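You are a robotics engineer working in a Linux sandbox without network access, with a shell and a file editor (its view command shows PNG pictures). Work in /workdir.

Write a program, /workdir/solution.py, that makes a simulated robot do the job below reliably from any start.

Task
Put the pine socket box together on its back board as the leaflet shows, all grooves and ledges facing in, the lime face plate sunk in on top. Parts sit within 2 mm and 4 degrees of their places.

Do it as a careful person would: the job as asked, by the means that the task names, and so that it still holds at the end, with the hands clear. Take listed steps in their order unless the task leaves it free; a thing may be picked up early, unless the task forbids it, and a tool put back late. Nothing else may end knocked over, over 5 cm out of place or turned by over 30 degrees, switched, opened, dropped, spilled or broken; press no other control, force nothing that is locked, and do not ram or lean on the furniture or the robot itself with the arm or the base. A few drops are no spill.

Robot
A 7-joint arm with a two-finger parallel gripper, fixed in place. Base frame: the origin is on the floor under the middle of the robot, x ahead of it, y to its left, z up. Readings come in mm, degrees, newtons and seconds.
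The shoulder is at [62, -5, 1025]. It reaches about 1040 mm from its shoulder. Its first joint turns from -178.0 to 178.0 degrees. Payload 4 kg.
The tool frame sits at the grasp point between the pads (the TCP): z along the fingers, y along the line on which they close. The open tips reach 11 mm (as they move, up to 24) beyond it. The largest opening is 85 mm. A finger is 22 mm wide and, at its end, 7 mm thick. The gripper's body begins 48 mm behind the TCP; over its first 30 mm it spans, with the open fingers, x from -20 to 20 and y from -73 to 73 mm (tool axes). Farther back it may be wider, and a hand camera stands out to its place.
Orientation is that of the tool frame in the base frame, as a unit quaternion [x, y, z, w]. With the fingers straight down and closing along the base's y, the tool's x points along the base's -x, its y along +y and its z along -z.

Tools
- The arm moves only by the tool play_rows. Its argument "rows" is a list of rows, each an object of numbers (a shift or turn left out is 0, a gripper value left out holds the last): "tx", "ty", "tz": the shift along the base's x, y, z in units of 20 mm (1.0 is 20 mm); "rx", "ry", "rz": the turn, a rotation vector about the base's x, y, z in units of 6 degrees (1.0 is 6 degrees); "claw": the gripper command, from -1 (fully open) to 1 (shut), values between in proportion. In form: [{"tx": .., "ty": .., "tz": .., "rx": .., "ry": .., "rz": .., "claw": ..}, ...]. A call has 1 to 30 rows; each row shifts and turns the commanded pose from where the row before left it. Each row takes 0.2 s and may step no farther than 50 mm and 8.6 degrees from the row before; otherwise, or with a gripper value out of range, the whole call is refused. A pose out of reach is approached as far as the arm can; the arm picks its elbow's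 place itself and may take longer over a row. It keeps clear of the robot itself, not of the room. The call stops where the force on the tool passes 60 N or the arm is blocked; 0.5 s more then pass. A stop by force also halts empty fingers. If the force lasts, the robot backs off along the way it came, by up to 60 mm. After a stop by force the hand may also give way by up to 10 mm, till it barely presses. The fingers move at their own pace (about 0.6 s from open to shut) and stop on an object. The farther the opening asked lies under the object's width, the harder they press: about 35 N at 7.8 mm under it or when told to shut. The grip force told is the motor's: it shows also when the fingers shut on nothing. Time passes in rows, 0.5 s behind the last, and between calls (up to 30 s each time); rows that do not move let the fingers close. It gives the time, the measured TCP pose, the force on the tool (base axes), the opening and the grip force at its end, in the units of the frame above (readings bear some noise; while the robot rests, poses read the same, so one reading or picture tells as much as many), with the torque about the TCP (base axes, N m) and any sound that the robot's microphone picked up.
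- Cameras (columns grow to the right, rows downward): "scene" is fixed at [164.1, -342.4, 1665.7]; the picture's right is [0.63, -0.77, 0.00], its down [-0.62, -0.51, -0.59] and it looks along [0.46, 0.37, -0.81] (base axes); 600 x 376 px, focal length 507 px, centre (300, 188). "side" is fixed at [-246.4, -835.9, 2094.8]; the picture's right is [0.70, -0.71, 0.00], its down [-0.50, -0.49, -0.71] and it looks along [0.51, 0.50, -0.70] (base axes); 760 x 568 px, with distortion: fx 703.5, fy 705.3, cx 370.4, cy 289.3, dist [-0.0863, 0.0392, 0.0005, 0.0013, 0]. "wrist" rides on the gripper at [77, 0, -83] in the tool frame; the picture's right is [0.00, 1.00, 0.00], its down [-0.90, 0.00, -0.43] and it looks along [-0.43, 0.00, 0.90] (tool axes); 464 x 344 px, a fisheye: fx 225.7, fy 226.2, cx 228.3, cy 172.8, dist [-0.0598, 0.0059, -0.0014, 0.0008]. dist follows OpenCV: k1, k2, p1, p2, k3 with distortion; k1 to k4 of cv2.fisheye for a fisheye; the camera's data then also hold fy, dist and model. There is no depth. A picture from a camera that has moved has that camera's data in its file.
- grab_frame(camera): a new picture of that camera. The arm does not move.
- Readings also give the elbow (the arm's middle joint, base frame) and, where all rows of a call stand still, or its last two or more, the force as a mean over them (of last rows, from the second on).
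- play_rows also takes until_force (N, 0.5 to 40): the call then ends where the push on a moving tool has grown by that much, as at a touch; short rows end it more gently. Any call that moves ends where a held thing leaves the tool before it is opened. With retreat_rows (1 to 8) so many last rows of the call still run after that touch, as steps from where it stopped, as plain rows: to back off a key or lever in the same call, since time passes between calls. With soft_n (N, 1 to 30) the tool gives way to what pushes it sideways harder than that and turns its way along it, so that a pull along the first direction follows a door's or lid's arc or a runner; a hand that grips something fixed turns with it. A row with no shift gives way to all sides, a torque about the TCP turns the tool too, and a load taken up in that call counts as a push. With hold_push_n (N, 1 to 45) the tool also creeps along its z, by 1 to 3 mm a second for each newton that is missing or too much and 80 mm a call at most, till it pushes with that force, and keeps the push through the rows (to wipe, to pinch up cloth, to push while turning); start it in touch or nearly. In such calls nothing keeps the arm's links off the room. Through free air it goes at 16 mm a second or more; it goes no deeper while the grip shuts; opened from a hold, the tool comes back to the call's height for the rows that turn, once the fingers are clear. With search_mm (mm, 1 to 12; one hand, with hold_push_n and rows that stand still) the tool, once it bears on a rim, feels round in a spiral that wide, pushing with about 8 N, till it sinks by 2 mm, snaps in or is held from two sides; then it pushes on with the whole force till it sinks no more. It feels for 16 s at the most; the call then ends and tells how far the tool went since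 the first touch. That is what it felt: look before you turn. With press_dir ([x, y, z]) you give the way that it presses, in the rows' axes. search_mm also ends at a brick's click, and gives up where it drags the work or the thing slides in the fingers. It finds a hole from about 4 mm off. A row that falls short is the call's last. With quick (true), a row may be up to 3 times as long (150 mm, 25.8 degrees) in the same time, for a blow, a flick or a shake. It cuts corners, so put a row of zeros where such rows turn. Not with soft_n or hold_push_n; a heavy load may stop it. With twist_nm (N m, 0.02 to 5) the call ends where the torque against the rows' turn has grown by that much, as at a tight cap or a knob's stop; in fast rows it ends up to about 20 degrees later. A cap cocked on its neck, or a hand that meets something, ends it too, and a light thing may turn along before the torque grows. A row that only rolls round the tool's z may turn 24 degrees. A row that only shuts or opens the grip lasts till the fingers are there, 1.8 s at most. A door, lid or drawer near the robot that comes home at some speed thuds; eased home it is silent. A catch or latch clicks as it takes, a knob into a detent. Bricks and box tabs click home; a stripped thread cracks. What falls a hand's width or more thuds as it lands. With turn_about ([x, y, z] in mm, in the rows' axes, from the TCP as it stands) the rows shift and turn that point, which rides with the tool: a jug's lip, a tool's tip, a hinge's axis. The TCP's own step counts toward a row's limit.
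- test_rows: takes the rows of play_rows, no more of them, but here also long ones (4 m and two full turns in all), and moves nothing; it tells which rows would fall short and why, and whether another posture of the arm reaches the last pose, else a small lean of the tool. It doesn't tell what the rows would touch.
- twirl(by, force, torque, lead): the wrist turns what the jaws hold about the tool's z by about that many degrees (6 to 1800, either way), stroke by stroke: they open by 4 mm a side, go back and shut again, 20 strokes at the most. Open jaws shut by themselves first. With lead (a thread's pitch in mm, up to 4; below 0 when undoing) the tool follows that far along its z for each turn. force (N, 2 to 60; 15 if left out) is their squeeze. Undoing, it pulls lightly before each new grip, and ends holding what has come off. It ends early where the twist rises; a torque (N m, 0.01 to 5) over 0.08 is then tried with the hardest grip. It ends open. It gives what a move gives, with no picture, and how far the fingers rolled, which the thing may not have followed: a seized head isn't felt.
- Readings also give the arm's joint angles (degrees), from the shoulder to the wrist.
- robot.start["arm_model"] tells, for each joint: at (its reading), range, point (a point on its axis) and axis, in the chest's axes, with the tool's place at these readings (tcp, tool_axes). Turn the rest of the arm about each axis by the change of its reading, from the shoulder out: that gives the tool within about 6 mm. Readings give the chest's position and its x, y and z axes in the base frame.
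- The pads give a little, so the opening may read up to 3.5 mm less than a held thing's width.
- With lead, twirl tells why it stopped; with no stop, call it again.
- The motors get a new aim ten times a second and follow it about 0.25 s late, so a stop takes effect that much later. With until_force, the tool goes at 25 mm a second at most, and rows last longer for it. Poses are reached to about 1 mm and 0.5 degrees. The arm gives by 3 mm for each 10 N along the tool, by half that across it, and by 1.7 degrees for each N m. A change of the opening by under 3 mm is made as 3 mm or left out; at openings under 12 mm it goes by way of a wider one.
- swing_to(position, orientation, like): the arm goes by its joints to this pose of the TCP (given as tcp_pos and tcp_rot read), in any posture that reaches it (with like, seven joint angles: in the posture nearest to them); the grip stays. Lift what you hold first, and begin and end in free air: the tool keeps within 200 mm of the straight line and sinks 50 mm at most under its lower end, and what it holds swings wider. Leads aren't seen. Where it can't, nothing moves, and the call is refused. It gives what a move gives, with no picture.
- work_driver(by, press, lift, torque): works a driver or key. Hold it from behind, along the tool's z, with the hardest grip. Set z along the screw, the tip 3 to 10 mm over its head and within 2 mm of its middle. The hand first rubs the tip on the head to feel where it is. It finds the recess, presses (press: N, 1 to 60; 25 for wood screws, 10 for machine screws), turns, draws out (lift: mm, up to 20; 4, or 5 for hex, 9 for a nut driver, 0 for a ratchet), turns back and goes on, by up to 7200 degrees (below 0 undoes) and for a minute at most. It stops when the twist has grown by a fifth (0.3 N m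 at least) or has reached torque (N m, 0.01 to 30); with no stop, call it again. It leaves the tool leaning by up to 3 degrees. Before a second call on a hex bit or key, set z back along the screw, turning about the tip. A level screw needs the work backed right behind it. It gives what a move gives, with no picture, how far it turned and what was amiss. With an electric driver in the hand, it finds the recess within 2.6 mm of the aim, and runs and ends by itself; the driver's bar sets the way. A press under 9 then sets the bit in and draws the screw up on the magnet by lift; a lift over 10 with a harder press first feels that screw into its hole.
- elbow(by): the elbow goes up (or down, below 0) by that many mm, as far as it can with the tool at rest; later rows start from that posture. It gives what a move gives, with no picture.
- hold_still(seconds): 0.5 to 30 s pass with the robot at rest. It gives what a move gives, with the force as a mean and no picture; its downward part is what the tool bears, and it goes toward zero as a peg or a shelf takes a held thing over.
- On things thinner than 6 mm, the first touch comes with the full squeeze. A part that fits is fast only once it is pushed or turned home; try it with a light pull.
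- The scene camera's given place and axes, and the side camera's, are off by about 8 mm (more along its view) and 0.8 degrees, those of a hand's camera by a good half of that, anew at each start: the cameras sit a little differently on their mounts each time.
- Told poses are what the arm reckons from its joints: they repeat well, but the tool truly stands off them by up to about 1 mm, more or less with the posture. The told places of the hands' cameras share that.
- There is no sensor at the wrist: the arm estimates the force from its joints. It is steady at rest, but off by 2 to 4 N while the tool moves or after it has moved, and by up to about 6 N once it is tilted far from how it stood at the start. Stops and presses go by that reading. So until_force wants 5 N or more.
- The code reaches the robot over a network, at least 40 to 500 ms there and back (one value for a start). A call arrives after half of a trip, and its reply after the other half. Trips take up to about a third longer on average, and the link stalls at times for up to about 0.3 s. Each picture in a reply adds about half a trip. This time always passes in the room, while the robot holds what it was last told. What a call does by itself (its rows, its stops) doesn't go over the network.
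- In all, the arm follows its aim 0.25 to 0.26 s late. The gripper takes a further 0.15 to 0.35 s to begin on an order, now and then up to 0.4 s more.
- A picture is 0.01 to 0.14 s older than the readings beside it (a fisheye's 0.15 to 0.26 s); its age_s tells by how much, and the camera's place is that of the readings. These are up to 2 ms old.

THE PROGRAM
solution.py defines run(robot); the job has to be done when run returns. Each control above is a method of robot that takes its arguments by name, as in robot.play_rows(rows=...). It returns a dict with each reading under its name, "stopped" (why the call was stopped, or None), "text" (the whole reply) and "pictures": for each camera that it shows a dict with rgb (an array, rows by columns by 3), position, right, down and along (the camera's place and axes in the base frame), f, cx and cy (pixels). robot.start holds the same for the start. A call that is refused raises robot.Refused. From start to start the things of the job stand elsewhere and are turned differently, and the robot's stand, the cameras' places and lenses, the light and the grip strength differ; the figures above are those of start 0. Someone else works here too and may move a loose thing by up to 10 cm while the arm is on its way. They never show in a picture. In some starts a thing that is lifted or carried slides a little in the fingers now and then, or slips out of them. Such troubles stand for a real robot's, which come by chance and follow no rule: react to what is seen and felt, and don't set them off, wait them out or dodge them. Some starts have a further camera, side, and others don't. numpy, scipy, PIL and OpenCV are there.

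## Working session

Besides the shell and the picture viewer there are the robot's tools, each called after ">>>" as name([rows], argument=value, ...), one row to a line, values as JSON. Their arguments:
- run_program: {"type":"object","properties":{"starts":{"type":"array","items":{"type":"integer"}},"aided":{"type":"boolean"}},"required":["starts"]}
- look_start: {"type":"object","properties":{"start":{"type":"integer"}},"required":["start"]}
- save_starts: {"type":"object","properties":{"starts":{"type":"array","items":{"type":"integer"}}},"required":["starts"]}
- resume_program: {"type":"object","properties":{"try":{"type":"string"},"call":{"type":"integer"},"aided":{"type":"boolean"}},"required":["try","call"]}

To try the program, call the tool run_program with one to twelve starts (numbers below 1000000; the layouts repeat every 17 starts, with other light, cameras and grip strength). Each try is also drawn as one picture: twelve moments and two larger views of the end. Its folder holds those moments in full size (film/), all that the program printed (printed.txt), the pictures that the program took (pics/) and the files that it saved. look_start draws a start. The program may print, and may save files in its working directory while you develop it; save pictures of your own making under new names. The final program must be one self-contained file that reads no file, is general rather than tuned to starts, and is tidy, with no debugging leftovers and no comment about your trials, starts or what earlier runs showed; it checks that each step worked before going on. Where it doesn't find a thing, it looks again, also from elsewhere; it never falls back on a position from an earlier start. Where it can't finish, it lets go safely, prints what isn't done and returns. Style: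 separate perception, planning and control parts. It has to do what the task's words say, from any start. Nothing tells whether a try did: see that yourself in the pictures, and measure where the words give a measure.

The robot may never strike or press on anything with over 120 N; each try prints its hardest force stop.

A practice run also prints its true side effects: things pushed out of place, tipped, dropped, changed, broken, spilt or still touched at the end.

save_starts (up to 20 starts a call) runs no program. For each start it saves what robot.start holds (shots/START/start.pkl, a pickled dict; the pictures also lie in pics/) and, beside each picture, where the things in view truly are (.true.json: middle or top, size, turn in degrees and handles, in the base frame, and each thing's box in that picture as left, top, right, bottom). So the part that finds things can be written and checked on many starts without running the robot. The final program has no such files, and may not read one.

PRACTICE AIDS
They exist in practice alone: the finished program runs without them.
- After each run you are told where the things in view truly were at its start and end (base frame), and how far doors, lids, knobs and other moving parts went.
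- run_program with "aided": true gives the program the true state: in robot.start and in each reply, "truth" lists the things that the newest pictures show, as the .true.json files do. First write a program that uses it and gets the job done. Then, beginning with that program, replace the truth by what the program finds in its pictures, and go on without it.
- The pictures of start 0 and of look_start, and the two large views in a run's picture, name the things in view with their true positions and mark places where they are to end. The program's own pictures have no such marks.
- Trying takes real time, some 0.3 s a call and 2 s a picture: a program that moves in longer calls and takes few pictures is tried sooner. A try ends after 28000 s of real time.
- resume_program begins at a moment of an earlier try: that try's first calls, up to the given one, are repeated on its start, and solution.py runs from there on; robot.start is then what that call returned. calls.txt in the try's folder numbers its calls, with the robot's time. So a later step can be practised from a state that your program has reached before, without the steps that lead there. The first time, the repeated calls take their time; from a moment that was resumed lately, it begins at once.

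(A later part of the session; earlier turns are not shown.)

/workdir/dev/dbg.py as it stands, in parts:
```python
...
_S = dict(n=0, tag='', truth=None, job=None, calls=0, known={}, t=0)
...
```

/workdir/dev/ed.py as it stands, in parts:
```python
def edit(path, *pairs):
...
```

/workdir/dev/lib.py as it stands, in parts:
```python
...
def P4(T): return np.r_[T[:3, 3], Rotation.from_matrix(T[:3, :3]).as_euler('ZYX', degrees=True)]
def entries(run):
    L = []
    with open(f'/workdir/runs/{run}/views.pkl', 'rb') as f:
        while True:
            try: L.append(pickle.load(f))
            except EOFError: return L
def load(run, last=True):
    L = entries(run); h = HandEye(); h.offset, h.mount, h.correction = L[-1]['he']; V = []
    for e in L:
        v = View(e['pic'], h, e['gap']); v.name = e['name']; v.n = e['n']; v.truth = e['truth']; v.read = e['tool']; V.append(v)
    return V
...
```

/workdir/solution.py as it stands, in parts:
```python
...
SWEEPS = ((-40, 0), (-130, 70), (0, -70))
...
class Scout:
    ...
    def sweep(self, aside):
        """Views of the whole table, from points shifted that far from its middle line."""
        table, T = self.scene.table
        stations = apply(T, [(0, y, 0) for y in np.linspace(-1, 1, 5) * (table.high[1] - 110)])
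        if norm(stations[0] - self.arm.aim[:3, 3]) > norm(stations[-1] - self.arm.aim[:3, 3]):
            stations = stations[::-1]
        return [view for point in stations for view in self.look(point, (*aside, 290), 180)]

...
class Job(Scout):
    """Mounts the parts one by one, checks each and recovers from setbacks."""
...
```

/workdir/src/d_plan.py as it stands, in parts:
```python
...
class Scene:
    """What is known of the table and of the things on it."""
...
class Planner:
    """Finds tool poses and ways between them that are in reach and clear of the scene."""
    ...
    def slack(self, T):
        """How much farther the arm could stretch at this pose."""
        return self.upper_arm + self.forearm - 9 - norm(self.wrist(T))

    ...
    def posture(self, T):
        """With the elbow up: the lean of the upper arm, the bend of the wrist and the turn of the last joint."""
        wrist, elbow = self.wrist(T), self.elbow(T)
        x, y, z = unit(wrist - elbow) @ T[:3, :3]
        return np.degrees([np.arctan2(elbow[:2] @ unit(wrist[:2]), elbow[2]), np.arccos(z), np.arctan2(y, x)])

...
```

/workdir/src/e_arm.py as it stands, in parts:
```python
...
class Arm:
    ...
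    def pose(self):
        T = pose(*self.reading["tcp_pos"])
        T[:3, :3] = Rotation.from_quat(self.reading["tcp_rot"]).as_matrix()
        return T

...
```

```bash
cd /workdir; cat dev/dbg.py dev/sum.py dev/lib.py dev/show.py dev/ed.py dev/b.sh; cat dev/m7.py dev/m3.py | head -90
```

```text
import pickle as _pk, time as _time, traceback as _tb
import warnings; warnings.filterwarnings("ignore", message="Gimbal")
np.set_printoptions(precision=2, suppress=True, linewidth=200)
_OUT = open("log.txt", "w", buffering=1)
def log(*a): print(*a, file=_OUT)
def P4(T): return np.r_[T[:3, 3], Rotation.from_matrix(T[:3, :3]).as_euler('ZYX', degrees=True)]
_S = dict(n=0, tag='', truth=None, job=None, calls=0, known={}, t=0)
class _Spy:
    def __init__(s, r): s._r = r; s.start = r.start; s.Refused = r.Refused
    def __getattr__(s, k):
        f = getattr(s._r, k)
        def g(**kw):
            r = f(**kw); _S['calls'] += 1; _S['last'] = r; _S['t'] = r.get('time_s', _S['t'])
            if k == 'elbow': _S['elbows'] = _S.get('elbows', 0) + 1
            if 'joint angles' in r: _S['q3'] = max(_S.get('q3', 0), abs(r['joint angles'][2]))
            if k == 'play_rows':
                extra = [l for l in r['text'].split('\n')[9:] if not l.startswith(('chest', 'joints', 'stopped in', 'elbow')) and l.strip()]
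                opt = {a: b for a, b in kw.items() if a != 'rows'}
                if r['stopped'] or extra or opt: log(f"    #{_S['calls']} t={r['time_s']:.0f} {len(kw['rows'])} {opt} p={np.array(r['tcp_pos'])} F={np.array(r['wrist_force'])} gap={r['finger_gap']} {(r['stopped'] or '')[:110]}", str(extra)[:260] if extra else '')
            return r
        return g
_view0 = Arm.view
def _view(self):
    v = _view0(self); r = _S['last']; data = r["pictures"]["wrist"]; h = self.hand_eye
    v.n = _S['n']; _S['n'] += 1; tr = r.get('truth'); tr = tr['things'] if isinstance(tr, dict) else tr
    _S['truth'] = tr; sc = _S['job'].scene
    with open('views.pkl', 'ab') as f:
        _pk.dump(dict(n=v.n, name=_S['tag'], pic=data, gap=self.gap, tool=self.pose, he=(h.offset, h.mount, h.correction), truth=tr, call=_S['calls'],
                      board=sc.board and sc.board.pose, things=[(t.kind.name, t.pose, t.seat, t is _S['job'].held) for t in sc.things], leaflet=sc.leaflet), f)
    cv2.imwrite(f"v{v.n:03d}_{_S['tag']}.jpg", data['rgb'][:, :, ::-1])
    return v
Arm.view = _view
def _true(thing):
    name = {'face plate': 'lime face plate'}.get(thing.kind.name, thing.kind.name)
    c = [t for t in _S['truth'] or [] if t['name'] == name]
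    if not c: return ''
    t = min(c, key=lambda t: norm(np.array(t['centre']) - thing.pose[:3, 3]))
    return f"| true-mine {np.array(t['centre']) - thing.pose[:3, 3]} yaw {wrap(t['yaw'] - (90 if name == 'end piece' else 0) - yaw_of(thing.pose)):.1f} tilt {t.get('tilt')}"
def _wrap(cls, name, before=None, after=None, tag=True):
    f = getattr(cls, name, None)
    if f is None: return
    def g(self, *a, **k):
        old = _S['tag']
        if tag: _S['tag'] = name
        b = before(self, *a, **k) if before else None
        try: r = f(self, *a, **k)
        finally: _S['tag'] = old
        if after: after(self, r, b, *a, **k)
        return r
    setattr(cls, name, g)
_fit0 = fit_pose
_FITS = []
def fit_pose(*a, **k):
    f = _fit0(*a, **k); _FITS.append(f); return f
_ft0 = find_things
def find_things(kind, rest, views, *a):
    r = _ft0(kind, rest, views, *a)
    if r: log(f'    find {kind.name} z{rest[2,3]:.0f} v{views[-1].n}x{len(views)}', ' '.join(f'{s:.2f}@{P4(T)[[0,1,3]].round(1)}' for s, T in r[:3]))
    return r
_job0 = Job.__init__
def _job(self, robot): _S['job'] = self; _job0(self, _Spy(robot))
Job.__init__ = _job
_wrap(Job, 'survey', after=lambda s, r, b: log('survey', P4(s.scene.board.pose), untwist(s.arm.hand_eye.correction), [(t.kind.name, P4(t.pose)[[0, 1, 3]].round()) for t in s.scene.things if t.kind is not DOWELS]))
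_wrap(Job, 'mount', before=lambda s, k: log(f"MOUNT {k.name} #{_S['calls']} t={_S['t']:.0f} q={np.round(s.arm.reading['joint angles'])}"))
_wrap(Job, 'spot', before=lambda s, t, *a: t.pose, after=lambda s, r, b, t, *a: log(f'  spot {t.kind.name} {r} moved {P4(inv(b) @ t.pose)[[0,1,2,3]]}', _true(t)), tag=False)
_wrap(Job, 'seek', before=lambda s, t: log(f"  SEEK {t.kind.name} #{_S['calls']} v{_S['n']}"), after=lambda s, r, b, t: log('  FOUND', P4(t.pose), _true(t)))
_wrap(Job, 'inspect'); _wrap(Job, 'approach'); _wrap(Job, 'insert'); _wrap(Job, 'set_down', before=lambda s, T: log('  SETDOWN', P4(T)))
_wrap(Job, 'pick', before=lambda s, p: log(f"  pick #{_S['calls']} cost {p.cost:.1f} final {p.final} at {P4(p.pick @ pose(pitch=180))}"))
_wrap(Job, 'measure_hold', before=lambda s, v: (s.held.local, len(_FITS)), after=lambda s, r, b, v: log(f'  hold v{v.n}', ' '.join(f'{untwist(v.tool[:3,:3].T.shape and inv(b[0]) @ inv(v.tool) @ f.pose)} {f.support:.2f}/{f.count}' for f in _FITS[b[1]:][-2:]), _true(s.held)), tag=False)
_wrap(Job, 'track_box', before=lambda s, *a, **k: s.scene.board.pose, after=lambda s, r, b, *a, **k: log(f'  box {P4(inv(b) @ s.scene.board.pose)[:4]} {_FITS[-1].support:.2f}/{_FITS[-1].count}'), tag=False)
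_wrap(Arm, 'home_in', after=lambda s, r, b, g: log('  home_in err', untwist(s.pose @ inv(g))[3:], (s.pose - g)[:3, 3]), tag=False)
_wrap(Job, 'release', before=lambda s: log('  release', P4(inv(s.scene.board.pose) @ s.held.pose), np.array(s.arm.reading['wrist_force'])))
_wrap(Job, 'check', after=lambda s, r, b, t, *a: t.lost and log('!! UNSEATED', t.kind.name))
_wrap(Job, 'in_seat', before=lambda s, t, v: len(_FITS), after=lambda s, r, b, t, v: log(f'  seated {r[0]} v{v[-1].n} {untwist(inv(t.pose) @ r[1])}', ' '.join(f'{f.support:.2f}/{f.count}' for f in _FITS[b:]), _true(t)), tag=False)
_wrap(Job, 'enter_straight', after=lambda s, r, b, g: log('  lower', r, P4(inv(g) @ s.held.pose)), tag=False)
_wrap(Job, 'enter_tilted', after=lambda s, r, b, g: log('  lower', r, P4(inv(g) @ s.held.pose)), tag=False)
_wrap(Job, 'free_hand', before=lambda s: log(f"  RECOVER #{_S['calls']} held {s.held and s.held.kind.name} gap {s.arm.gap}", s.held and P4(inv(s.scene.board.pose) @ s.held.pose)))
_wrap(Job, 'feel_board', before=lambda s: s.scene.board.pose[2, 3], after=lambda s, r, b: log(f'  FELT {r:.2f} seen {b:.2f}'))
_wrap(Job, 'lower', after=lambda s, r, b, g, *a, **k: log('  down', round(r, 1), P4(inv(g) @ s.held.pose)), tag=False)
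for _E in (Setback, Stuck):
    def _init(self, *a, _n=_E.__name__): Exception.__init__(self, *a); log(f"!! {_n} #{_S['calls']} v{_S['n']} t={_S['t']:.0f}", *a)
    _E.__init__ = _init
_run0 = run
def run(robot):
    t0 = _time.time()
    try: _run0(robot)
    except Exception: log('!! EXC', _tb.format_exc()); print(_tb.format_exc()[-600:])
    log(f"END calls {_S['calls']} views {_S['n']} t={_S['t']:.0f} real {_time.time()-t0:.0f} cpu {_time.process_time():.0f} elb {_S.get('elbows')} q3 {_S.get('q3'):.0f}")
import sys,glob,re
for d in sorted(glob.glob(f'/workdir/runs/{sys.argv[1]}*')):
    try: L=open(d+'/log.txt').read().split('\n')
    except: continue
    ev=[]; kind=''; pecks={}
    for l in L:
        if l.startswith('MOUNT'): kind=l.split()[1]; key=kind[0]+str(len(pecks)); pecks[key]=0
        if l.startswith('  lower'): pecks[key]+=1
        if l.startswith('!!') or 'SEEK' in l or 'SETDOWN' in l or 'RECOVER' in l: ev.append(f'[{kind}] '+l.strip()[:130])
        m=re.search(r'spot .* moved \[(.*?)\]',l)
        if m:
            v=[float(x) for x in m.group(1).split()]
            if max(map(abs,v))>6: ev.append(l.strip()[:90])
        m=re.search(r'hold (v\d+) \[(.*?)\] (\S+).*true-mine \[(.*?)\]',l)
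        if m:
            v=[float(x) for x in m.group(2).split()]; t=[float(x) for x in m.group(4).split()]
            if max(map(abs,t))>2.5 or (kind!='dowel' and max(map(abs,v))>1.8): ev.append(f'[{kind}] '+l.strip()[:170])
        if l.startswith('    #') and not re.search(r'force on the tool changed|since the first touch',l) and re.search(r'gap=\S+ +\S',l): ev.append(f'[{kind}] '+l.strip()[:330])
    print(d.split('/')[-1],L[-2],' '.join(f'{k[0]}{v}' for k,v in pecks.items()))
    for e in ev[:int(sys.argv[2]) if len(sys.argv)>2 else 8]: print('     ',e)
import sys, pickle, glob
_src = ''.join(open(f).read() for f in sorted(glob.glob('/workdir/src/*.py')))
open('/workdir/tmp/sol_all.py', 'w').write(_src)
sys.path.insert(0, '/workdir/tmp')
from sol_all import *
import warnings; warnings.filterwarnings("ignore", message="Gimbal")
np.set_printoptions(precision=2, suppress=True, linewidth=200)
def P4(T): return np.r_[T[:3, 3], Rotation.from_matrix(T[:3, :3]).as_euler('ZYX', degrees=True)]
def entries(run):
    L = []
    with open(f'/workdir/runs/{run}/views.pkl', 'rb') as f:
        while True:
            try: L.append(pickle.load(f))
            except EOFError: return L
def load(run, last=True):
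    L = entries(run); h = HandEye(); h.offset, h.mount, h.correction = L[-1]['he']; V = []
    for e in L:
        v = View(e['pic'], h, e['gap']); v.name = e['name']; v.n = e['n']; v.truth = e['truth']; v.read = e['tool']; V.append(v)
    return V
def overlay(v, items, S=2, col=None):
    im = cv2.resize(v.rgb[:, :, ::-1], None, fx=S, fy=S, interpolation=cv2.INTER_CUBIC)
    for k, (shape, T) in enumerate(items):
        p = EdgeProbes(v, shape, T, [o for j, o in enumerate(items) if j != k], 0)
        for u in p.pixels: cv2.circle(im, tuple(((u + .5) * S - .5).round().astype(int)), 1, col or [(255, 255, 0), (255, 0, 255), (0, 255, 255), (255, 0, 0)][k % 4], -1)
    cv2.putText(im, f'{getattr(v,"n","")} {getattr(v,"name","")}', (5, 20), 0, .6, (0, 255, 255), 2)
    return im
def mont(out, ims, cols):
    ims = list(ims)
    while len(ims) % cols: ims.append(ims[0] * 0)
    cv2.imwrite(out, np.vstack([np.hstack(ims[i:i + cols]) for i in range(0, len(ims), cols)]))
from lib import *
import sys
# show.py run n1 n2 ... : overlays of the believed state
E=entries(sys.argv[1]); ims=[]; S=float(sys.argv[2])
K={k.name:k for k in (BLOCKS,DOWELS,SIDES,ENDS,PLATES)}
for n in map(int,sys.argv[3:]):
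    e=E[n]; h=HandEye(); h.offset,h.mount,h.correction=e['he']; v=View(e['pic'],h,e['gap']); v.n=n; v.name=e['name']
    items=([(BOARD,e['board'])] if e['board'] is not None else [])+[(K[t[0]].shape,t[1]) for t in e['things']]
    ims.append(overlay(v,items,S))
mont('../tmp/a.png',ims,min(len(ims),3 if S<1.5 else 2))
def edit(path, *pairs):
    path='/workdir/'+path; s=open(path).read()
    for old,new in pairs:
        if isinstance(old,tuple):
            a=s.index(old[0]); b=s.index(old[1],a) if old[1] else len(s); s=s[:a]+new+s[b:]
        else:
            assert s.count(old)==1,(s.count(old),old); s=s.replace(old,new)
    open(path,'w').write(s)
cd /workdir; cat src/*.py dev/dbg.py > solution.py; python3 -m py_compile solution.py
from m3 import *
import time, pickle
from multiprocessing import Pool
def scene_of(r):
    V=load(r); TT=truth(V); b=[tpose(t) for t in TT if t['name']=='back board'][0]
    S=Scene(); S.board=Thing(None,b); S.table=(Shape('t',[[-218,218,-474,474,-60,0]],None,None),pose(b[0,3]-4,b[1,3]+110,740))
    lt=[t for t in TT if 'leaflet' in t['name']][0]; foot=pose(*lt['centre'][:2],740,lt['yaw'])@pose(y=-95); half=pose(z=141); face=foot@pose(roll=-20)@half; S.leaflet=[face,face@half@pose(roll=40)@inv(half)]
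    for t in TT:
        k={'long side':SIDES,'end piece':ENDS,'lime face plate':PLATES,'dowel block':BLOCKS}.get(t['name'])
        if k:
            th=Thing(k,tpose(t)); S.things.append(th)
            if k is BLOCKS: S.things+=[Thing(DOWELS,h,th) for h in BLOCK_HOLES]
            if k is PLATES: S.plate_rest=th.pose@pose(z=-8)
    return S
def one(r):
    S=scene_of(r); P=Planner(pickle.load(open('/workdir/shots/0/start.pkl','rb')),S); tool=tool_down(500,0,950,180); out=r[-2:]+':'; t0=time.time()
    for k in STEPS:
        while S.loose(k):
            th,seat=P.next_mount(k,tool); p=P.toward(th,S.board.pose@k.seats[seat],tool)
            if p:
                r1=P.route(tool,shifted(p.pick,z=65),p.grip.opening); th.put(inv(p.grip.tool),Thing(None,p.pick)); tool=shifted(p.goal@p.grip.tool,z=k.entry+25); r2=P.route(shifted(p.pick,z=30),tool,p.grip.width,th)
                out+=f' {k.name[0]}{p.cost:.0f}{"" if p.final else "R"}/{tilt_of(p.pick):.0f}/{len(r1) if r1 else "X"},{len(r2) if r2 else "X"}'
            else: out+=f' {k.name}NONE'
            th.put(k.seats[seat],S.board,seat)
    return out+' %.0fs'%(time.time()-t0)
if __name__=='__main__':
  with Pool(2) as p:
    for o in p.imap(one,RUNS): print(o)
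from lib import *
from m2 import RUNS
def truth(V):
    T={}
    for v in V:
        for t in (v.truth['things'] if isinstance(v.truth,dict) else v.truth): T[t['name'],tuple(t['centre'])]=t
    return list(T.values())
SH={'long side':(SIDE,0),'end piece':(END,-90),'lime face plate':(PLATE,0),'dowel block':(BLOCK,0),'back board':(BOARD,0)}
def tpose(t):
    T=pose(*t['centre'],t['yaw']+SH[t['name']][1]); return shifted(T,z=6) if t['name']=='back board' else T
if __name__=='__main__':
  S={}
  for r in RUNS:
    V=load(r); h=V[0].hand_eye; h.pairs=[(v.read,v.told) for v in V]; TT=truth(V)
    b=[tpose(t) for t in TT if t['name']=='back board'][0]
    f=calibrate(h,b,V[10:]); print(r,P4(inv(b)@f.pose),'%.2f'%f.support,untwist(h.correction),h.offset[:2,3])
    px=V[2].image.reshape(-1,3); g=(px[:,1]>1.15*px[:,0])&(px[:,1]>px[:,2])&(px[:,1]>30)&(px[:,2]>.6*px[:,1]); ref=np.median(px[g],0); gain=ref[1]/ref*np.exp([-.28,0,-.15])
    for t in TT:
        if t['name'] in SH:
            s=SH[t['name']][0]; P=np.c_[np.linspace(-.4,.4,20)*s.size[0],np.full(20,24 if s is PLATE else 2),np.full(20,s.high[2])]
        elif 'leaflet' in t['name']: P=np.c_[np.linspace(-190,190,20),np.full(20,-92),np.full(20,-125)]
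        else: continue
        P=apply(tpose(t) if t['name'] in SH else pose(*t['centre'],t['yaw']),P)
        for v in V:
            u=v.pixels(P); ok=v.inside(u)&v.unblocked(P)
            if ok.any():
                c=sample(v.image,u[ok][None])[0]*gain+5; S.setdefault(t['name'],[]).append(np.c_[np.log(c[:,[0,2]]/c[:,1:2]),c[:,1]])
  for k,a in S.items(): print(k,np.percentile(np.vstack(a),[2,10,50,90,98],axis=0).T.tolist().__class__ and np.percentile(np.vstack(a),[2,10,50,90,98],axis=0).T.round(2).tolist())
```

```bash
cd /workdir; cat runs/017_start46/log.txt | cut -c1-250 | tail -20; echo; cat runs/017_start46/calls.txt | cut -c1-200 | tail -50; ls runs/017_start46
```

```text
    #51 t=102 9 {'until_force': 10} p=[ 670.2 -125.4  786. ] F=[ 2.2 -0.2 -0.2] gap=0.0  
    #52 t=105 17 {'until_force': 6} p=[ 670.  -125.3  778.4] F=[2.1 0.3 0.6] gap=0.0 stopped in row 13: the force on the tool changed by as much as was asked; the commanded pose now lies on the r 
  FELT 754.10 seen 754.24
    #73 t=149 9 {} p=[581.  293.9 925.1] F=[ 3.  -1.4 -0.5] gap=85.2  ['out of reach, approached as far as the arm can: row 7 (row 7: joint 1 at its end (1 is at the shoulder); short by 26.0 mm and 0.0 degrees)']
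!! Setback #73 v15 t=149 the arm was stopped: out of reach
  RECOVER #73 held None gap 85.2 None
END calls 74 views 15 t=150 real 124 cpu 26 elb 16 q3 173

25 56.8 s elbow
26 58.4 s hold_still
27 58.5 s grab_frame
28 60.9 s play_rows
29 62.5 s elbow
30 64.2 s hold_still
31 64.3 s grab_frame
32 67.1 s play_rows
33 68.9 s elbow
34 71.3 s play_rows
35 73.7 s elbow
36 75.3 s hold_still
37 75.5 s grab_frame
38 78.2 s play_rows
39 79.8 s hold_still
40 80.0 s grab_frame
41 83.6 s play_rows
42 85.3 s elbow
43 87.0 s hold_still
44 87.1 s grab_frame
45 89.5 s play_rows
46 91.2 s elbow
47 92.8 s hold_still
48 93.0 s grab_frame
49 97.4 s play_rows
50 99.2 s elbow
51 101.8 s play_rows
52 105.2 s play_rows
53 107.2 s play_rows
54 109.0 s play_rows
55 122.2 s play_rows
56 123.7 s elbow
57 125.9 s play_rows
58 127.5 s elbow
59 129.1 s hold_still
60 129.3 s grab_frame
61 132.0 s play_rows
62 133.4 s elbow
63 135.1 s hold_still
64 135.2 s grab_frame
65 137.8 s play_rows
66 139.1 s elbow
67 140.7 s hold_still
68 140.8 s grab_frame
69 143.7 s play_rows
70 144.8 s elbow
71 146.4 s hold_still
72 146.5 s grab_frame
73 149.1 s play_rows
74 149.9 s play_rows
calls.txt
film
film.png
log.txt
pics
printed.txt
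solution.py
v000_survey.jpg
v001_survey.jpg
v002_survey.jpg
v003_survey.jpg
v004_survey.jpg
v005_survey.jpg
v006_survey.jpg
v007_survey.jpg
v008_survey.jpg
v009_survey.jpg
v010_survey.jpg
v011_survey.jpg
v012_survey.jpg
v013_survey.jpg
v014_survey.jpg
views.pkl
```

```bash
cd /workdir; grep -n "MOUNT" runs/017_start53/log.txt; sed -n '/MOUNT dowel/,$p' runs/017_start53/log.txt | cut -c1-230 | tail -100
```

```text
9:MOUNT dowel #62 t=118 q=[ 39.  53.  -5.  48.   9.  60. -15.]
29:MOUNT dowel #96 t=195 q=[ 14.  54.  16.  58. -14.  70. -60.]
62:MOUNT dowel #149 t=267 q=[ -9.  54. -14.  59.  13.  68.  56.]
74:MOUNT dowel #169 t=296 q=[ 16.  50.  19.  64. -15.  68. -30.]
90:MOUNT dowel #200 t=346 q=[  12.   68.   22.   33.  -20.   81. -121.]
MOUNT dowel #62 t=118 q=[ 39.  53.  -5.  48.   9.  60. -15.]
    find dowel block z745 v16x1 0.93@[558.1  50.9 105.7]
  spot dowel block True moved [ 0.06 -0.36  0.   -0.  ] | true-mine [-0.11  0.13  0.5 ] yaw -179.7 tilt 0
    find dowel block z745 v17x1 0.89@[558.1  50.7 105.6]
  spot dowel block True moved [-0.14  0.08 -0.   -0.05] | true-mine [-0.07  0.29  0.5 ] yaw -179.6 tilt 0
  pick #69 cost 0.1 final True at [ 574.21   -7.08  782.79 -164.39   -0.      0.  ]
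    #71 t=165 5 {'until_force': 8} p=[573.9  -6.9 786.6] F=[0.8 0.7 1.1] gap=24.0  
  home_in err [-0.21 -0.15  0.14] [ 0.39  0.08 -0.49]
  hold v18 [ 0.19  0.25 -0.   -0.   -0.04 -0.  ] 0.54/26 [ 0.19  0.25 -0.   -0.   -0.04 -0.  ] 0.54/26 | true-mine [-0.49  0.47  1.2 ] yaw 90.8 tilt 0
  hold v19 [-0.03 -0.01 -0.   -0.   -0.05 -0.  ] 0.65/28 [-0.03 -0.01 -0.   -0.   -0.05 -0.  ] 0.65/28 | true-mine [-0.08 -0.21  0.6 ] yaw 90.8 tilt 0
  box [ 0.09 -0.15 -0.   -0.03] 0.93/160
  hold v20 [-0.14 -0.02 -0.   -0.    0.   -0.  ] 0.64/27 [-0.14 -0.02 -0.   -0.    0.   -0.  ] 0.64/27 | true-mine [-0.27 -0.3   0.4 ] yaw 90.4 tilt 0
  box [ 0.4   0.14 -0.    0.02] 0.90/150
  home_in err [-0.   -0.04  0.31] [ 0.12 -0.26  0.29]
    #89 t=187 10 {'until_force': 5} p=[687.3  85.  788.3] F=[ 0.1 -0.2  0.9] gap=6.0  
    #90 t=189 8 {'until_force': 6} p=[687.3  85.3 784.1] F=[ 0.6 -0.5  1.8] gap=6.0 stopped in row 7: the force on the tool changed by as much as was asked; the commanded pose now lies on the ro 
  down -0.2 [ 0.1   0.39 -0.21  0.16  0.08  0.06]
  lower True [ 0.1   0.39 -0.21  0.16  0.08  0.06]
  release [59.9  33.38  5.79 30.16  0.08  0.06] [ 0.6 -0.5  1.8]
  seated True v21 [ 0.69  0.01 -0.13  0.48  0.52  0.01] 0.82/44 0.82/44 | true-mine [-0.32  0.44  0.49] yaw 121.1 tilt 0
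MOUNT dowel #96 t=195 q=[ 14.  54.  16.  58. -14.  70. -60.]
    find dowel block z745 v22x1 0.81@[558.   50.4 105.4]
  spot dowel block True moved [-0.25  0.14 -0.   -0.22] | true-mine [-0.    0.57  0.5 ] yaw -179.4 tilt 0
    find dowel block z745 v23x1 0.85@[557.9  50.5 105.5]
  spot dowel block True moved [ 0.07  0.1  -0.    0.15] | true-mine [0.11 0.53 0.5 ] yaw -179.5 tilt 0
  pick #102 cost 0.1 final True at [563.25  31.2  782.79 105.54   0.     0.  ]
    #104 t=208 5 {'until_force': 8} p=[563.3  30.9 786.3] F=[ 0.8 -0.1  0.7] gap=24.0  
  home_in err [ 0.07  0.09 -0.17] [-0.15 -0.3  -0.59]
  hold v24 [ 0.41 -0.22 -0.   -0.   -0.04 -0.  ] 0.68/27 [ 0.41 -0.22 -0.   -0.   -0.04 -0.  ] 0.68/27 | true-mine [-0.21 -0.49  0.3 ] yaw -179.3 tilt 0
  hold v25 [-0.01 -0.08 -0.    0.   -0.01  0.  ] 0.63/27 [-0.01 -0.08 -0.    0.   -0.01  0.  ] 0.63/27 | true-mine [0.45 0.82 0.7 ] yaw -179.8 tilt 0
  box [-0.26 -0.34  0.   -0.09] 0.92/197
  hold v26 [-0.14 -0.59 -0.    0.    0.01 -0.  ] 0.77/40 [-0.14 -0.59 -0.    0.    0.01 -0.  ] 0.77/40 | true-mine [ 1.01 -0.26  0.61] yaw -179.8 tilt 1
  box [ 0.12 -0.02 -0.   -0.03] 0.91/185
  home_in err [-0.25  0.18 -0.07] [ 0.57 -0.13  0.21]
    #123 t=232 10 {'until_force': 5} p=[689.  -34.4 793.2] F=[1.4 0.9 2.3] gap=6.0 stopped in row 9: the force on the tool changed by as much as was asked; the commanded pose now lies on the ro 
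    #124 t=234 7 {'until_force': 7} p=[689.3 -34.4 793.2] F=[1.1 1.  2.3] gap=6.0 stopped in row 7: the force on the tool changed by as much as was asked; the commanded pose now lies on the ro 
  lower False [-0.48  0.62  9.   -0.07 -0.25 -0.13]
  hold v27 [ 0.16 -0.    0.    0.    0.02  0.  ] 0.68/40 [-5.01  0.04 -0.    0.   -0.   -0.  ] 0.67/42 | true-mine [0.48 0.74 0.61] yaw -179.7 tilt 0
  box [-0.16 -0.08 -0.    0.05] 0.91/185
  home_in err [-0.12  0.23 -0.13] [ 0.45  0.5  -0.01]
    #132 t=244 10 {'until_force': 5} p=[689.1 -34.5 793.3] F=[ 1.1 -0.4  3.1] gap=6.0 stopped in row 9: the force on the tool changed by as much as was asked; the commanded pose now lies on the ro 
    #133 t=246 7 {'until_force': 7} p=[689.3 -34.5 793.3] F=[ 1.3 -0.6  3. ] gap=6.0 stopped in row 7: the force on the tool changed by as much as was asked; the commanded pose now lies on the ro 
  lower False [-0.32  0.46  9.   -0.13 -0.22 -0.14]
  hold v28 [-0.09 -0.04  0.    0.    0.03  0.  ] 0.75/40 [-0.09 -0.04  0.    0.    0.03  0.  ] 0.75/40 | true-mine [1.38 0.55 1.01] yaw -179.7 tilt 0
  box [ 0.03 -0.11 -0.   -0.  ] 0.92/184
  home_in err [-0.16 -0.35  0.38] [ 0.54 -0.06  0.39]
    #141 t=257 10 {'until_force': 5} p=[688.4 -35.2 792.9] F=[-0.6  0.1  1.8] gap=6.0 stopped in row 9: the force on the tool changed by as much as was asked; the commanded pose now lies on the ro 
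    #142 t=259 7 {'until_force': 7} p=[688.2 -35.9 787.3] F=[-0.1  0.7  1. ] gap=6.0  
    #143 t=261 7 {'until_force': 6} p=[688.2 -36.  784.2] F=[-0.2  0.5  1.6] gap=6.0 stopped in row 7: the force on the tool changed by as much as was asked; the commanded pose now lies on the ro 
  down -0.1 [ 0.64  0.36 -0.11  0.38  0.04  0.39]
  lower True [ 0.64  0.36 -0.11  0.38  0.04  0.39]
  release [-61.43  33.41   5.89 150.38   0.04   0.39] [-0.2  0.5  1.6]
  seated True v29 [-1.46 -0.73 -0.03  1.19 -1.02 -0.02] 0.84/44 0.83/42 | true-mine [ 0.33 -1.34  0.5 ] yaw -28.9 tilt 0
MOUNT dowel #149 t=267 q=[ -9.  54. -14.  59.  13.  68.  56.]
    find dowel block z745 v30x1 0.85@[557.7  49.9 105.4]
  spot dowel block True moved [-0.53  0.36 -0.   -0.15] | true-mine [0.31 1.14 0.5 ] yaw -179.4 tilt 0
    find dowel block z745 v31x1 0.86@[557.8  50.2 105.4]
  spot dowel block True moved [ 0.27 -0.21  0.    0.05] | true-mine [0.18 0.82 0.5 ] yaw -179.4 tilt 0
  pick #156 cost 0.7 final True at [ 552.5    69.46  782.78 -104.56   -0.      0.  ]
    #158 t=282 5 {'until_force': 8} p=[552.4  69.  786.5] F=[0.7 0.9 0.5] gap=24.0  
  home_in err [ 0.   -0.    0.02] [ 0.   -0.36 -1.08]
  hold v32 [ 0.1  -0.15 -0.    0.   -0.03  0.  ] 0.74/27 [ 0.1  -0.15 -0.    0.   -0.03  0.  ] 0.74/27 | true-mine [0.33 0.44 0.3 ] yaw 30.5 tilt 0
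    #168 t=294 14 {} p=[664.2  79.9 844.7] F=[0.9 0.1 0. ] gap=0.0 stopped in row 1: the held thing left the tool; the commanded pose is now the measured one 
!! Setback #168 v33 t=294 the dowel has left the fingers
  RECOVER #168 held dowel gap 0.0 [54.37 56.2  65.74 58.08  0.05 -0.03]
MOUNT dowel #169 t=296 q=[ 16.  50.  19.  64. -15.  68. -30.]
  SEEK dowel #169 v33
    find dowel z742 v35x3 0.72@[679.2 148.    1.1] 0.52@[667.6 104.8  90.1]
    find dowel z754 v35x3 0.74@[659.5  78.4  90.1]
  FOUND [659.54  78.39 754.5   90.06  -0.    -0.  ] | true-mine [-0.54 -0.39  0.5 ] yaw 115.9 tilt 0
    find dowel z754 v36x1 0.64@[659.8  78.5  90.1]
  spot dowel True moved [ 0.07 -0.25 -0.    0.07] | true-mine [-0.79 -0.47  0.5 ] yaw 115.9 tilt 0
    find dowel z754 v37x1 0.74@[659.5  78.   90. ] 0.38@[674.1  78.   90. ]
  spot dowel True moved [-0.42  0.32  0.    0.01] | true-mine [-0.47 -0.05  0.5 ] yaw 115.9 tilt 0
  pick #187 cost 2.2 final True at [ 659.46   78.05  778.79 -179.86    0.     -0.  ]
    #189 t=331 5 {'until_force': 8} p=[659.7  78.1 783.2] F=[1.  0.6 0.9] gap=24.0  
  home_in err [0.11 0.   0.09] [ 0.14  0.05 -0.79]
  hold v38 [ 0.08  0.14 -0.   -0.   -0.04 -0.  ] 0.50/26 [ 0.08  0.14 -0.   -0.   -0.04 -0.  ] 0.50/26 | true-mine [-0.29  0.2   0.8 ] yaw 25.8 tilt 0
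!! Setback #199 v39 t=345 the dowel has left the fingers
  RECOVER #199 held dowel gap 0.0 [ 59.45 -33.16  39.7  -29.77  -0.03   0.03]
    #200 t=346 9 {} p=[754.1  84.5 821.7] F=[ 1.2 -0.2  1. ] gap=0.0 stopped in row 1: the held thing left the tool; the commanded pose is now the measured one 
MOUNT dowel #200 t=346 q=[  12.   68.   22.   33.  -20.   81. -121.]
  SEEK dowel #200 v39
    find dowel z742 v41x3 0.75@[667.7 136.3 -90.2] 0.65@[667.3 101.7 -88.8]
  FOUND [667.75 136.25 742.5  -90.17  90.   179.99] | true-mine [ 19.25 -52.25  18.5 ] yaw 121.2 tilt 0
!! Stuck #211 v42 t=363 the dowel can't be taken from where it is
  RECOVER #211 held None gap 84.8 None
END calls 212 views 42 t=368 real 339 cpu 81 elb 6 q3 52
```

```bash
cd /workdir/dev; cat ../runs/017_start53/printed.txt | tail -5; cat > t1.py <<'E'
from lib import *
st=pickle.load(open('/workdir/shots/0/start.pkl','rb'))
P=Planner(st,Scene())
for r in ('017_start46','017_start51','017_start44'):
    print(r)
    for e in entries(r)[:16]:
        T=e['tool']; print(e['n'],e['call'],P4(T@pose(pitch=180)),P.posture(T),round(P.slack(T)))
E
python3 t1.py; python3 -c "
import pickle;s=pickle.load(open('/workdir/shots/0/start.pkl','rb'));print(s['arm_model'])"
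```

```text
Trying again: the dowel has left the fingers.
Trying again: the dowel has left the fingers.
Not finished: the dowel can't be taken from where it is. Not mounted: 2 x dowel, 2 x long side, 2 x end piece, 1 x face plate.
017_start46
0 8 [ 434.7   358.5  1060.   -135.83   15.43   -0.44] [17.85 62.28  1.13] 177
1 12 [ 542.    196.9  1059.6  -157.83   14.77    0.55] [18.58 63.36 -0.77] 172
2 16 [ 580.      0.6  1060.    179.75   14.82   -0.15] [18.44 63.3  -0.22] 173
3 19 [ 541.7  -194.5  1060.3   158.     14.97   -0.1 ] [18.26 63.09  0.12] 174
4 22 [ 434.2  -360.9  1060.    136.07   14.99    0.28] [18.31 63.04 -0.31] 174
5 27 [707.7  -69.8  849.2   90.08   0.24  -0.08] [ 56.7   71.92 -83.95] 62
6 31 [ 594.2  -121.6   868.7   134.97   -0.36    0.03] [ 41.62  59.5  -32.01] 156
7 37 [ 569.6  -148.    808.1  -150.23   20.18   -0.12] [40.02 30.67 84.07] 257
8 40 [ 610.8   -75.8   834.4  -179.77   -0.      0.23] [44.92 55.31  7.78] 158
9 44 [ 708.3  -182.4   833.8   -90.49    0.08   -0.24] [ 61.79  75.45 105.24] 41
10 48 [ 599.5  -152.7   868.9  -119.74   -0.21    0.14] [42.89 60.46 75.79] 145
11 60 [ 580.3  -381.6   924.3  -179.78   20.15   -0.08] [40.98 52.38 51.97] 132
12 64 [ 580.   -200.6   925.2   179.76   20.17   -0.04] [28.48 37.87 35.49] 229
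13 68 [579.8  -17.5  924.3  179.78  19.92   0.08] [23.55 31.71  2.99] 270
14 72 [ 579.5   163.9   924.8  -179.74   19.92    0.16] [ 26.92  36.2  -30.29] 242
017_start51
0 8 [ 434.2   359.   1060.2  -136.05   15.3    -0.15] [17.92 62.51  0.36] 176
1 12 [ 541.2   196.9  1060.   -158.03   14.73    0.05] [18.49 63.43 -0.44] 173
2 16 [ 580.3     0.8  1059.7  -179.88   14.95    0.02] [18.4  63.07  0.02] 173
3 19 [ 542.3  -195.   1060.8   158.     15.08   -0.12] [18.27 63.05  0.18] 174
4 22 [ 435.5  -362.   1059.6   136.04   15.16    0.08] [18.44 62.81 -0.1 ] 174
5 28 [715.5   24.   842.1   90.08  -0.16  -0.  ] [ 57.93  72.12 -91.89] 58
6 32 [601.7  -28.2  861.5  134.72   0.19   0.17] [ 41.29  57.25 -42.61] 165
7 38 [ 577.6   -55.    799.6  -149.83   19.86    0.23] [38.93 23.27 76.54] 282
8 42 [ 618.5    17.3   827.   -179.77   -0.23   -0.34] [45.97 55.14 -1.11] 155
9 46 [716.5  -89.6  826.2  -90.32   0.16   0.16] [59.84 71.23 97.6 ] 55
10 50 [ 606.7   -59.8   861.3  -119.74    0.1     0.06] [42.14 58.05 66.58] 158
11 62 [ 582.4  -279.1   924.4   179.94   19.81   -0.36] [33.53 44.13 44.09] 188
12 66 [581.8  -98.   925.1  179.66  20.04   0.06] [24.86 33.32 18.62] 258
13 70 [ 579.7    84.2   924.8  -179.88   20.15    0.02] [ 24.3   32.59 -16.86] 264
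14 74 [ 577.8   266.4   925.7  -179.84   19.7     0.26] [ 32.17  43.08 -42.91] 198
017_start44
0 8 [ 435.1   359.9  1059.8  -136.16   14.91    0.18] [18.36 63.11 -0.21] 174
1 11 [ 541.9   194.5  1060.4  -157.8    15.01   -0.1 ] [18.26 63.06  0.41] 174
2 14 [ 580.4     0.1  1059.4   179.97   15.06   -0.24] [18.35 62.85  0.25] 174
3 17 [ 542.6  -193.2  1059.2   158.03   15.24    0.09] [18.16 62.51 -0.31] 176
4 20 [ 434.2  -360.8  1060.8   136.01   14.82   -0.16] [18.39 63.44  0.17] 173
5 25 [721.8  126.   845.8  119.9    0.02   0.26] [ 61.22  77.   -70.95] 39
6 28 [646.8   84.7  864.6  134.82  -0.04  -0.11] [ 47.27  64.28 -53.29] 115
7 32 [623.5  102.3  803.9  150.12  20.07   0.13] [ 43.38  31.23 -72.44] 225
8 35 [ 665.3   131.5   829.9  -179.66   -0.      0.  ] [ 53.14  64.02 -11.92] 96
9 38 [ 722.6    34.4   829.8  -120.25   -0.1    -0.06] [60.01 72.38 56.73] 52
10 41 [ 652.9    53.6   865.   -120.1    -0.1    -0.06] [47.68 64.97 54.69] 112
11 50 [ 633.3  -173.5   924.7  -179.62   19.81    0.18] [33.06 40.86 27.35] 192
12 53 [631.6    7.8  924.5  179.76  20.62  -0.04] [28.98 34.76 -1.72] 226
13 56 [632.3  190.3  925.1  179.88  19.58  -0.02] [ 33.75  42.14 -29.17] 185
14 59 [632.4  372.2  925.3  179.9   20.28   0.1 ] [ 45.4   55.55 -45.91] 100
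15 62 [ 637.6   531.5   924.6  -149.66   19.94   -0.08] [ 60.96  68.22 -15.2 ] 18
{'at': [22.28, 22.62, -21.07, 89.4, 8.48, 69.56, 135.19], 'range': [[-175.0, 175.0], [-126.0, 126.0], [-175.0, 175.0], [2.0, 145.0], [-175.0, 175.0], [-117.0, 117.0], [-175.0, 175.0]], 'point': [[60.0, 0.0, -128.4], [62.0, -5.0, 0.0], [139.3, 19.8, 194.2], [210.0, 55.2, 389.3], [344.2, 197.6, 317.4], [414.5, 267.7, 280.4], [414.4, 267.8, 112.9]], 'axis': [[0.0, 0.0, 1.0], [-0.3791, 0.9253, 0.0], [-0.3558, -0.1458, -0.9231], [-0.6609, 0.7376, 0.1383], [-0.6644, -0.6607, 0.3492], [-0.7051, 0.7091, 0.0001], [0.0001, 0.0, 1.0]], 'slides': [False, False, False, False, False, False, False], 'tcp': [414.3, 267.8, -29.1], 'tool_axes': [[-1.0, -0.0004, 0.0001], [-0.0004, 1.0, 0.0], [-0.0001, 0.0, -1.0]]}
```

```bash
cd /workdir/dev; python3 - <<'E'
from ed import edit
edit('dev/dbg.py',("            if k == 'elbow': _S['elbows']","            if k in ('play_rows','elbow','swing_to'): print(_S['calls'], k, _S['tag'], np.round(r['joint angles']), np.round(r['elbow']), np.round(r['tcp_pos']), file=_Q)\n            if k == 'elbow': _S['elbows']"),
("def log(*a)","_Q = open('q.txt', 'w', buffering=1)\ndef log(*a)"))
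E
cd ..; sh dev/b.sh; cat >> solution.py <<'E'
Job.take_stock = lambda s, v: (s.sweep(SWEEPS[0]), 1/0)
E
```

```text
(no output)
```

>>> run_program(starts=[46,51], aided=true)

```text
start 46: the program ran to its end; ended at 152 s after 74 calls; force stops 0; side effects: none; picture: runs/018_start46/film.png
truly, at the start (base frame, mm): long side middle [621.0, -290.0, 760.0], turned -176.0 degrees; end piece middle [552.0, -199.0, 760.0], turned 172.0 degrees; long side middle [641.0, -386.0, 760.0], turned -32.0 degrees; end piece middle [566.0, 98.0, 760.0], turned 130.0 degrees; lime face plate middle [564.0, 277.0, 754.0], turned -86.0 degrees; dowel block middle [510.0, -66.0, 746.0], turned -73.0 degrees; back board middle [670.0, -125.0, 749.0], turned -90.0 degrees
truly, at the end (base frame, mm): dowel middle [492.0, -8.0, 759.0], turned -73.0 degrees; dowel middle [504.0, -47.0, 759.0], turned -73.0 degrees; dowel middle [516.0, -85.0, 759.0], turned -73.0 degrees; dowel middle [528.0, -123.0, 759.0], turned -73.0 degrees; long side middle [621.0, -290.0, 760.0], turned -176.0 degrees; end piece middle [552.0, -199.0, 760.0], turned 172.0 degrees; long side middle [641.0, -386.0, 760.0], turned -32.0 degrees; end piece middle [566.0, 98.0, 760.0], turned 130.0 degrees; lime face plate middle [564.0, 277.0, 754.0], turned -86.0 degrees; plate rest middle [564.0, 277.0, 746.0], turned -86.0 degrees; socket box leaflet middle [753.0, 229.0, 873.0], turned -98.0 degrees; red tape gun middle [508.0, 552.0, 769.0], turned 5.0 degrees; dowel block middle [510.0, -66.0, 746.0], turned -73.0 degrees
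Not finished: the arm was stopped: out of reach. Not mounted: 4 x dowel, 2 x long side, 2 x end piece, 1 x face plate.

start 51: the program ran to its end; ended at 163 s after 76 calls; force stops 0; side effects: none; picture: runs/018_start51/film.png
truly, at the start (base frame, mm): dowel middle [510.0, 25.0, 759.0], turned -95.0 degrees; dowel middle [507.0, -15.0, 759.0], turned -95.0 degrees; dowel middle [504.0, -54.0, 759.0], turned -95.0 degrees; dowel middle [501.0, -94.0, 759.0], turned -95.0 degrees; long side middle [597.0, -189.0, 760.0], turned 166.0 degrees; end piece middle [495.0, 217.0, 760.0], turned 52.0 degrees; long side middle [692.0, -267.0, 760.0], turned 7.0 degrees; end piece middle [647.0, 363.0, 760.0], turned -159.0 degrees; lime face plate middle [580.0, 345.0, 754.0], turned -90.0 degrees; dowel block middle [506.0, -35.0, 746.0], turned -95.0 degrees; back board middle [670.0, -25.0, 749.0], turned -90.0 degrees
truly, at the end (base frame, mm): dowel middle [510.0, 25.0, 759.0], turned -95.0 degrees; dowel middle [507.0, -15.0, 759.0], turned -95.0 degrees; dowel middle [504.0, -54.0, 759.0], turned -95.0 degrees; dowel middle [501.0, -94.0, 759.0], turned -95.0 degrees; long side middle [597.0, -189.0, 760.0], turned 166.0 degrees; end piece middle [495.0, 217.0, 760.0], turned 52.0 degrees; long side middle [692.0, -267.0, 760.0], turned 7.0 degrees; end piece middle [647.0, 363.0, 760.0], turned -159.0 degrees; lime face plate middle [580.0, 345.0, 754.0], turned -90.0 degrees; plate rest middle [580.0, 345.0, 746.0], turned -90.0 degrees; socket box leaflet middle [781.0, 335.0, 873.0], turned -90.0 degrees; back board middle [670.0, -25.0, 749.0], turned -90.0 degrees; dowel block middle [506.0, -35.0, 746.0], turned -95.0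 degrees; red tape gun middle [508.0, 652.0, 769.0], turned 5.0 degrees
Not finished: the arm was stopped: out of reach. Not mounted: 4 x dowel, 2 x long side, 2 x end piece, 1 x face plate.
```

```bash
cd /workdir; head -45 runs/018_start46/q.txt
```

```text
1 play_rows survey [120. -45.  79.  91.  45.  97. 141.] [ 218. -248. 1326.] [ 458.  -49. 1060.]
2 play_rows survey [119. -31.  97.  91.  31.  86.  86.] [ 172. -178. 1390.] [ 458.  -49. 1059.]
3 elbow survey [147. -14. 151.  90.   7.  78. 113.] [ 150.  -37. 1434.] [ 458.  -49. 1060.]
4 play_rows survey [142. -14. 145.  90.   8.  78.  40.] [ 150.  -48. 1433.] [ 458.  -50. 1060.]
5 play_rows survey [175. -43.  90.  86.  52.  81. -39.] [ 342.  -11. 1337.] [ 435.  359. 1060.]
6 elbow survey [175. -43.  90.  86.  52.  81. -39.] [ 341.  -11. 1338.] [ 435.  358. 1060.]
9 play_rows survey [155. -43.  91.  85.  52.  82. -39.] [ 322. -108. 1336.] [ 541.  197. 1059.]
10 elbow survey [168. -23. 133.  84.  21.  66. -15.] [ 222.  -17. 1413.] [ 542.  197. 1059.]
13 play_rows survey [144. -23. 131.  85.  21.  65. -14.] [ 200.  -82. 1413.] [ 580.   -0. 1061.]
14 elbow survey [151. -21. 143.  85.  15.  64. -10.] [ 197.  -56. 1419.] [ 580.    1. 1060.]
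17 play_rows survey [133. -20. 148.  84.  12.  64.  -8.] [ 169.  -92. 1421.] [ 543. -194. 1060.]
20 play_rows survey [110. -20. 148.  85.  13.  64.  -8.] [ 125. -127. 1421.] [ 434. -361. 1059.]
23 play_rows survey [160. -49. 145.  34.  28. 102. -86.] [ 362.  -89. 1305.] [ 669.  -91. 1060.]
24 play_rows survey [159. -61. 143.  52.  33.  76. -98.] [ 407. -115. 1234.] [708. -70. 850.]
25 elbow survey [165. -58. 161.  51.  17.  73. -90.] [ 408.  -76. 1250.] [709. -70. 850.]
28 play_rows survey [142. -48. 137.  81.  34.  65. -55.] [ 315. -177. 1310.] [ 594. -121.  869.]
29 elbow survey [156. -42. 164.  80.  12.  60. -39.] [ 325.  -99. 1337.] [ 594. -121.  869.]
32 play_rows survey [132. -40. 137.  98.  33.  42.  -3.] [ 253. -187. 1349.] [ 578. -139.  870.]
33 elbow survey [141. -36. 152.  98.  18.  38.   9.] [ 262. -143. 1366.] [ 579. -139.  869.]
34 play_rows survey [126. -47. 140. 103.  24.  28.  37.] [ 254. -236. 1315.] [ 570. -148.  808.]
35 elbow survey [140. -41. 164. 102. -14.  28.  70.] [ 284. -162. 1342.] [ 570. -148.  808.]
38 play_rows survey [160. -46. 161.  80.  16.  57.  -2.] [ 351.  -89. 1316.] [612. -75. 834.]
41 play_rows survey [148. -68. 130.  45.  46.  81.  89.] [ 397. -193. 1187.] [ 709. -183.  834.]
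42 elbow survey [159. -62. 169.  44.  10.  75. 104.] [ 412. -118. 1224.] [ 709. -183.  834.]
45 play_rows survey [145. -46. 148.  77.  25.  63.  60.] [ 318. -159. 1317.] [ 600. -153.  869.]
46 elbow survey [159. -43. 174.  77.   4.  61.  75.] [ 334.  -87. 1333.] [ 600. -153.  870.]
49 play_rows feel_board [154. -56. 152.  62.  24.  68.  -1.] [ 379. -135. 1265.] [ 671. -126.  839.]
50 elbow feel_board [156. -55. 158.  62.  19.  67.   2.] [ 381. -120. 1270.] [ 671. -126.  839.]
51 play_rows feel_board [151. -61. 146.  64.  33.  64.  -6.] [ 389. -161. 1232.] [ 670. -126.  786.]
52 play_rows feel_board [151. -62. 146.  65.  34.  63.  -6.] [ 391. -163. 1227.] [ 670. -126.  778.]
53 play_rows feel_board [150. -58. 143.  63.  33.  69.  -6.] [ 378. -160. 1249.] [ 670. -126.  829.]
54 play_rows feel_board [150. -58. 143.  63.  33.  69.  -6.] [ 378. -161. 1249.] [ 670. -126.  828.]
55 play_rows survey [139. -48. 140.  66.  29.  69.   3.] [ 306. -192. 1308.] [ 644. -202.  924.]
56 elbow survey [146. -45. 156.  66.  16.  67.  12.] [ 316. -150. 1324.] [ 645. -202.  925.]
57 play_rows survey [116. -46. 142.  73.  17.  52.  30.] [ 207. -263. 1319.] [ 584. -382.  924.]
58 elbow survey [125. -42. 161.  72.  -1.  52.  43.] [ 238. -220. 1336.] [ 584. -382.  925.]
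61 play_rows survey [134. -31. 153.  96.   9.  38.  19.] [ 221. -142. 1387.] [ 584. -200.  925.]
62 elbow survey [144. -29. 169.  96.  -6.  38.  31.] [ 236. -106. 1392.] [ 584. -200.  925.]
65 play_rows survey [151. -27. 146. 105.  26.  34. -18.] [ 232.  -77. 1401.] [585. -18. 925.]
66 elbow survey [157. -25. 156. 105.  17.  32. -10.] [ 230.  -52. 1406.] [585. -18. 925.]
69 play_rows survey [167. -35. 131. 100.  51.  47. -59.] [ 296.  -39. 1372.] [584. 164. 925.]
70 elbow survey [175. -31. 145.  99.  39.  42. -50.] [ 273.   -2. 1388.] [584. 164. 925.]
73 play_rows survey [175. -64.  92.  87.  84.  87. -82.] [ 437.  -20. 1212.] [585. 292. 925.]
74 play_rows free_hand [175. -64.  92.  86.  84.  87. -82.] [ 435.  -19. 1215.] [585. 292. 931.]
```

>>> save_starts(starts=[46,51,100,101,102,103,104,105,106,107,108,109,110,111,112,113,114,115,116,117])

```text
shots/46: start.pkl, pics/000_scene.true.json, pics/000_wrist.true.json, pics/000_side.true.json
shots/51: start.pkl, pics/000_scene.true.json, pics/000_wrist.true.json, pics/000_side.true.json
shots/100: start.pkl, pics/000_scene.true.json, pics/000_wrist.true.json, pics/000_side.true.json
shots/101: start.pkl, pics/000_scene.true.json, pics/000_wrist.true.json, pics/000_side.true.json
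shots/102: start.pkl, pics/000_scene.true.json, pics/000_wrist.true.json, pics/000_side.true.json
shots/103: start.pkl, pics/000_scene.true.json, pics/000_wrist.true.json, pics/000_side.true.json
shots/104: start.pkl, pics/000_scene.true.json, pics/000_wrist.true.json, pics/000_side.true.json
shots/105: start.pkl, pics/000_scene.true.json, pics/000_wrist.true.json, pics/000_side.true.json
shots/106: start.pkl, pics/000_scene.true.json, pics/000_wrist.true.json, pics/000_side.true.json
shots/107: start.pkl, pics/000_scene.true.json, pics/000_wrist.true.json, pics/000_side.true.json
shots/108: start.pkl, pics/000_scene.true.json, pics/000_wrist.true.json, pics/000_side.true.json
shots/109: start.pkl, pics/000_scene.true.json, pics/000_wrist.true.json, pics/000_side.true.json
shots/110: start.pkl, pics/000_scene.true.json, pics/000_wrist.true.json, pics/000_side.true.json
shots/111: start.pkl, pics/000_scene.true.json, pics/000_wrist.true.json, pics/000_side.true.json
shots/112: start.pkl, pics/000_scene.true.json, pics/000_wrist.true.json, pics/000_side.true.json
shots/113: start.pkl, pics/000_scene.true.json, pics/000_wrist.true.json, pics/000_side.true.json
shots/114: start.pkl, pics/000_scene.true.json, pics/000_wrist.true.json, pics/000_side.true.json
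shots/115: start.pkl, pics/000_scene.true.json, pics/000_wrist.true.json, pics/000_side.true.json
shots/116: start.pkl, pics/000_scene.true.json, pics/000_wrist.true.json, pics/000_side.true.json
shots/117: start.pkl, pics/000_scene.true.json, pics/000_wrist.true.json, pics/000_side.true.json
```

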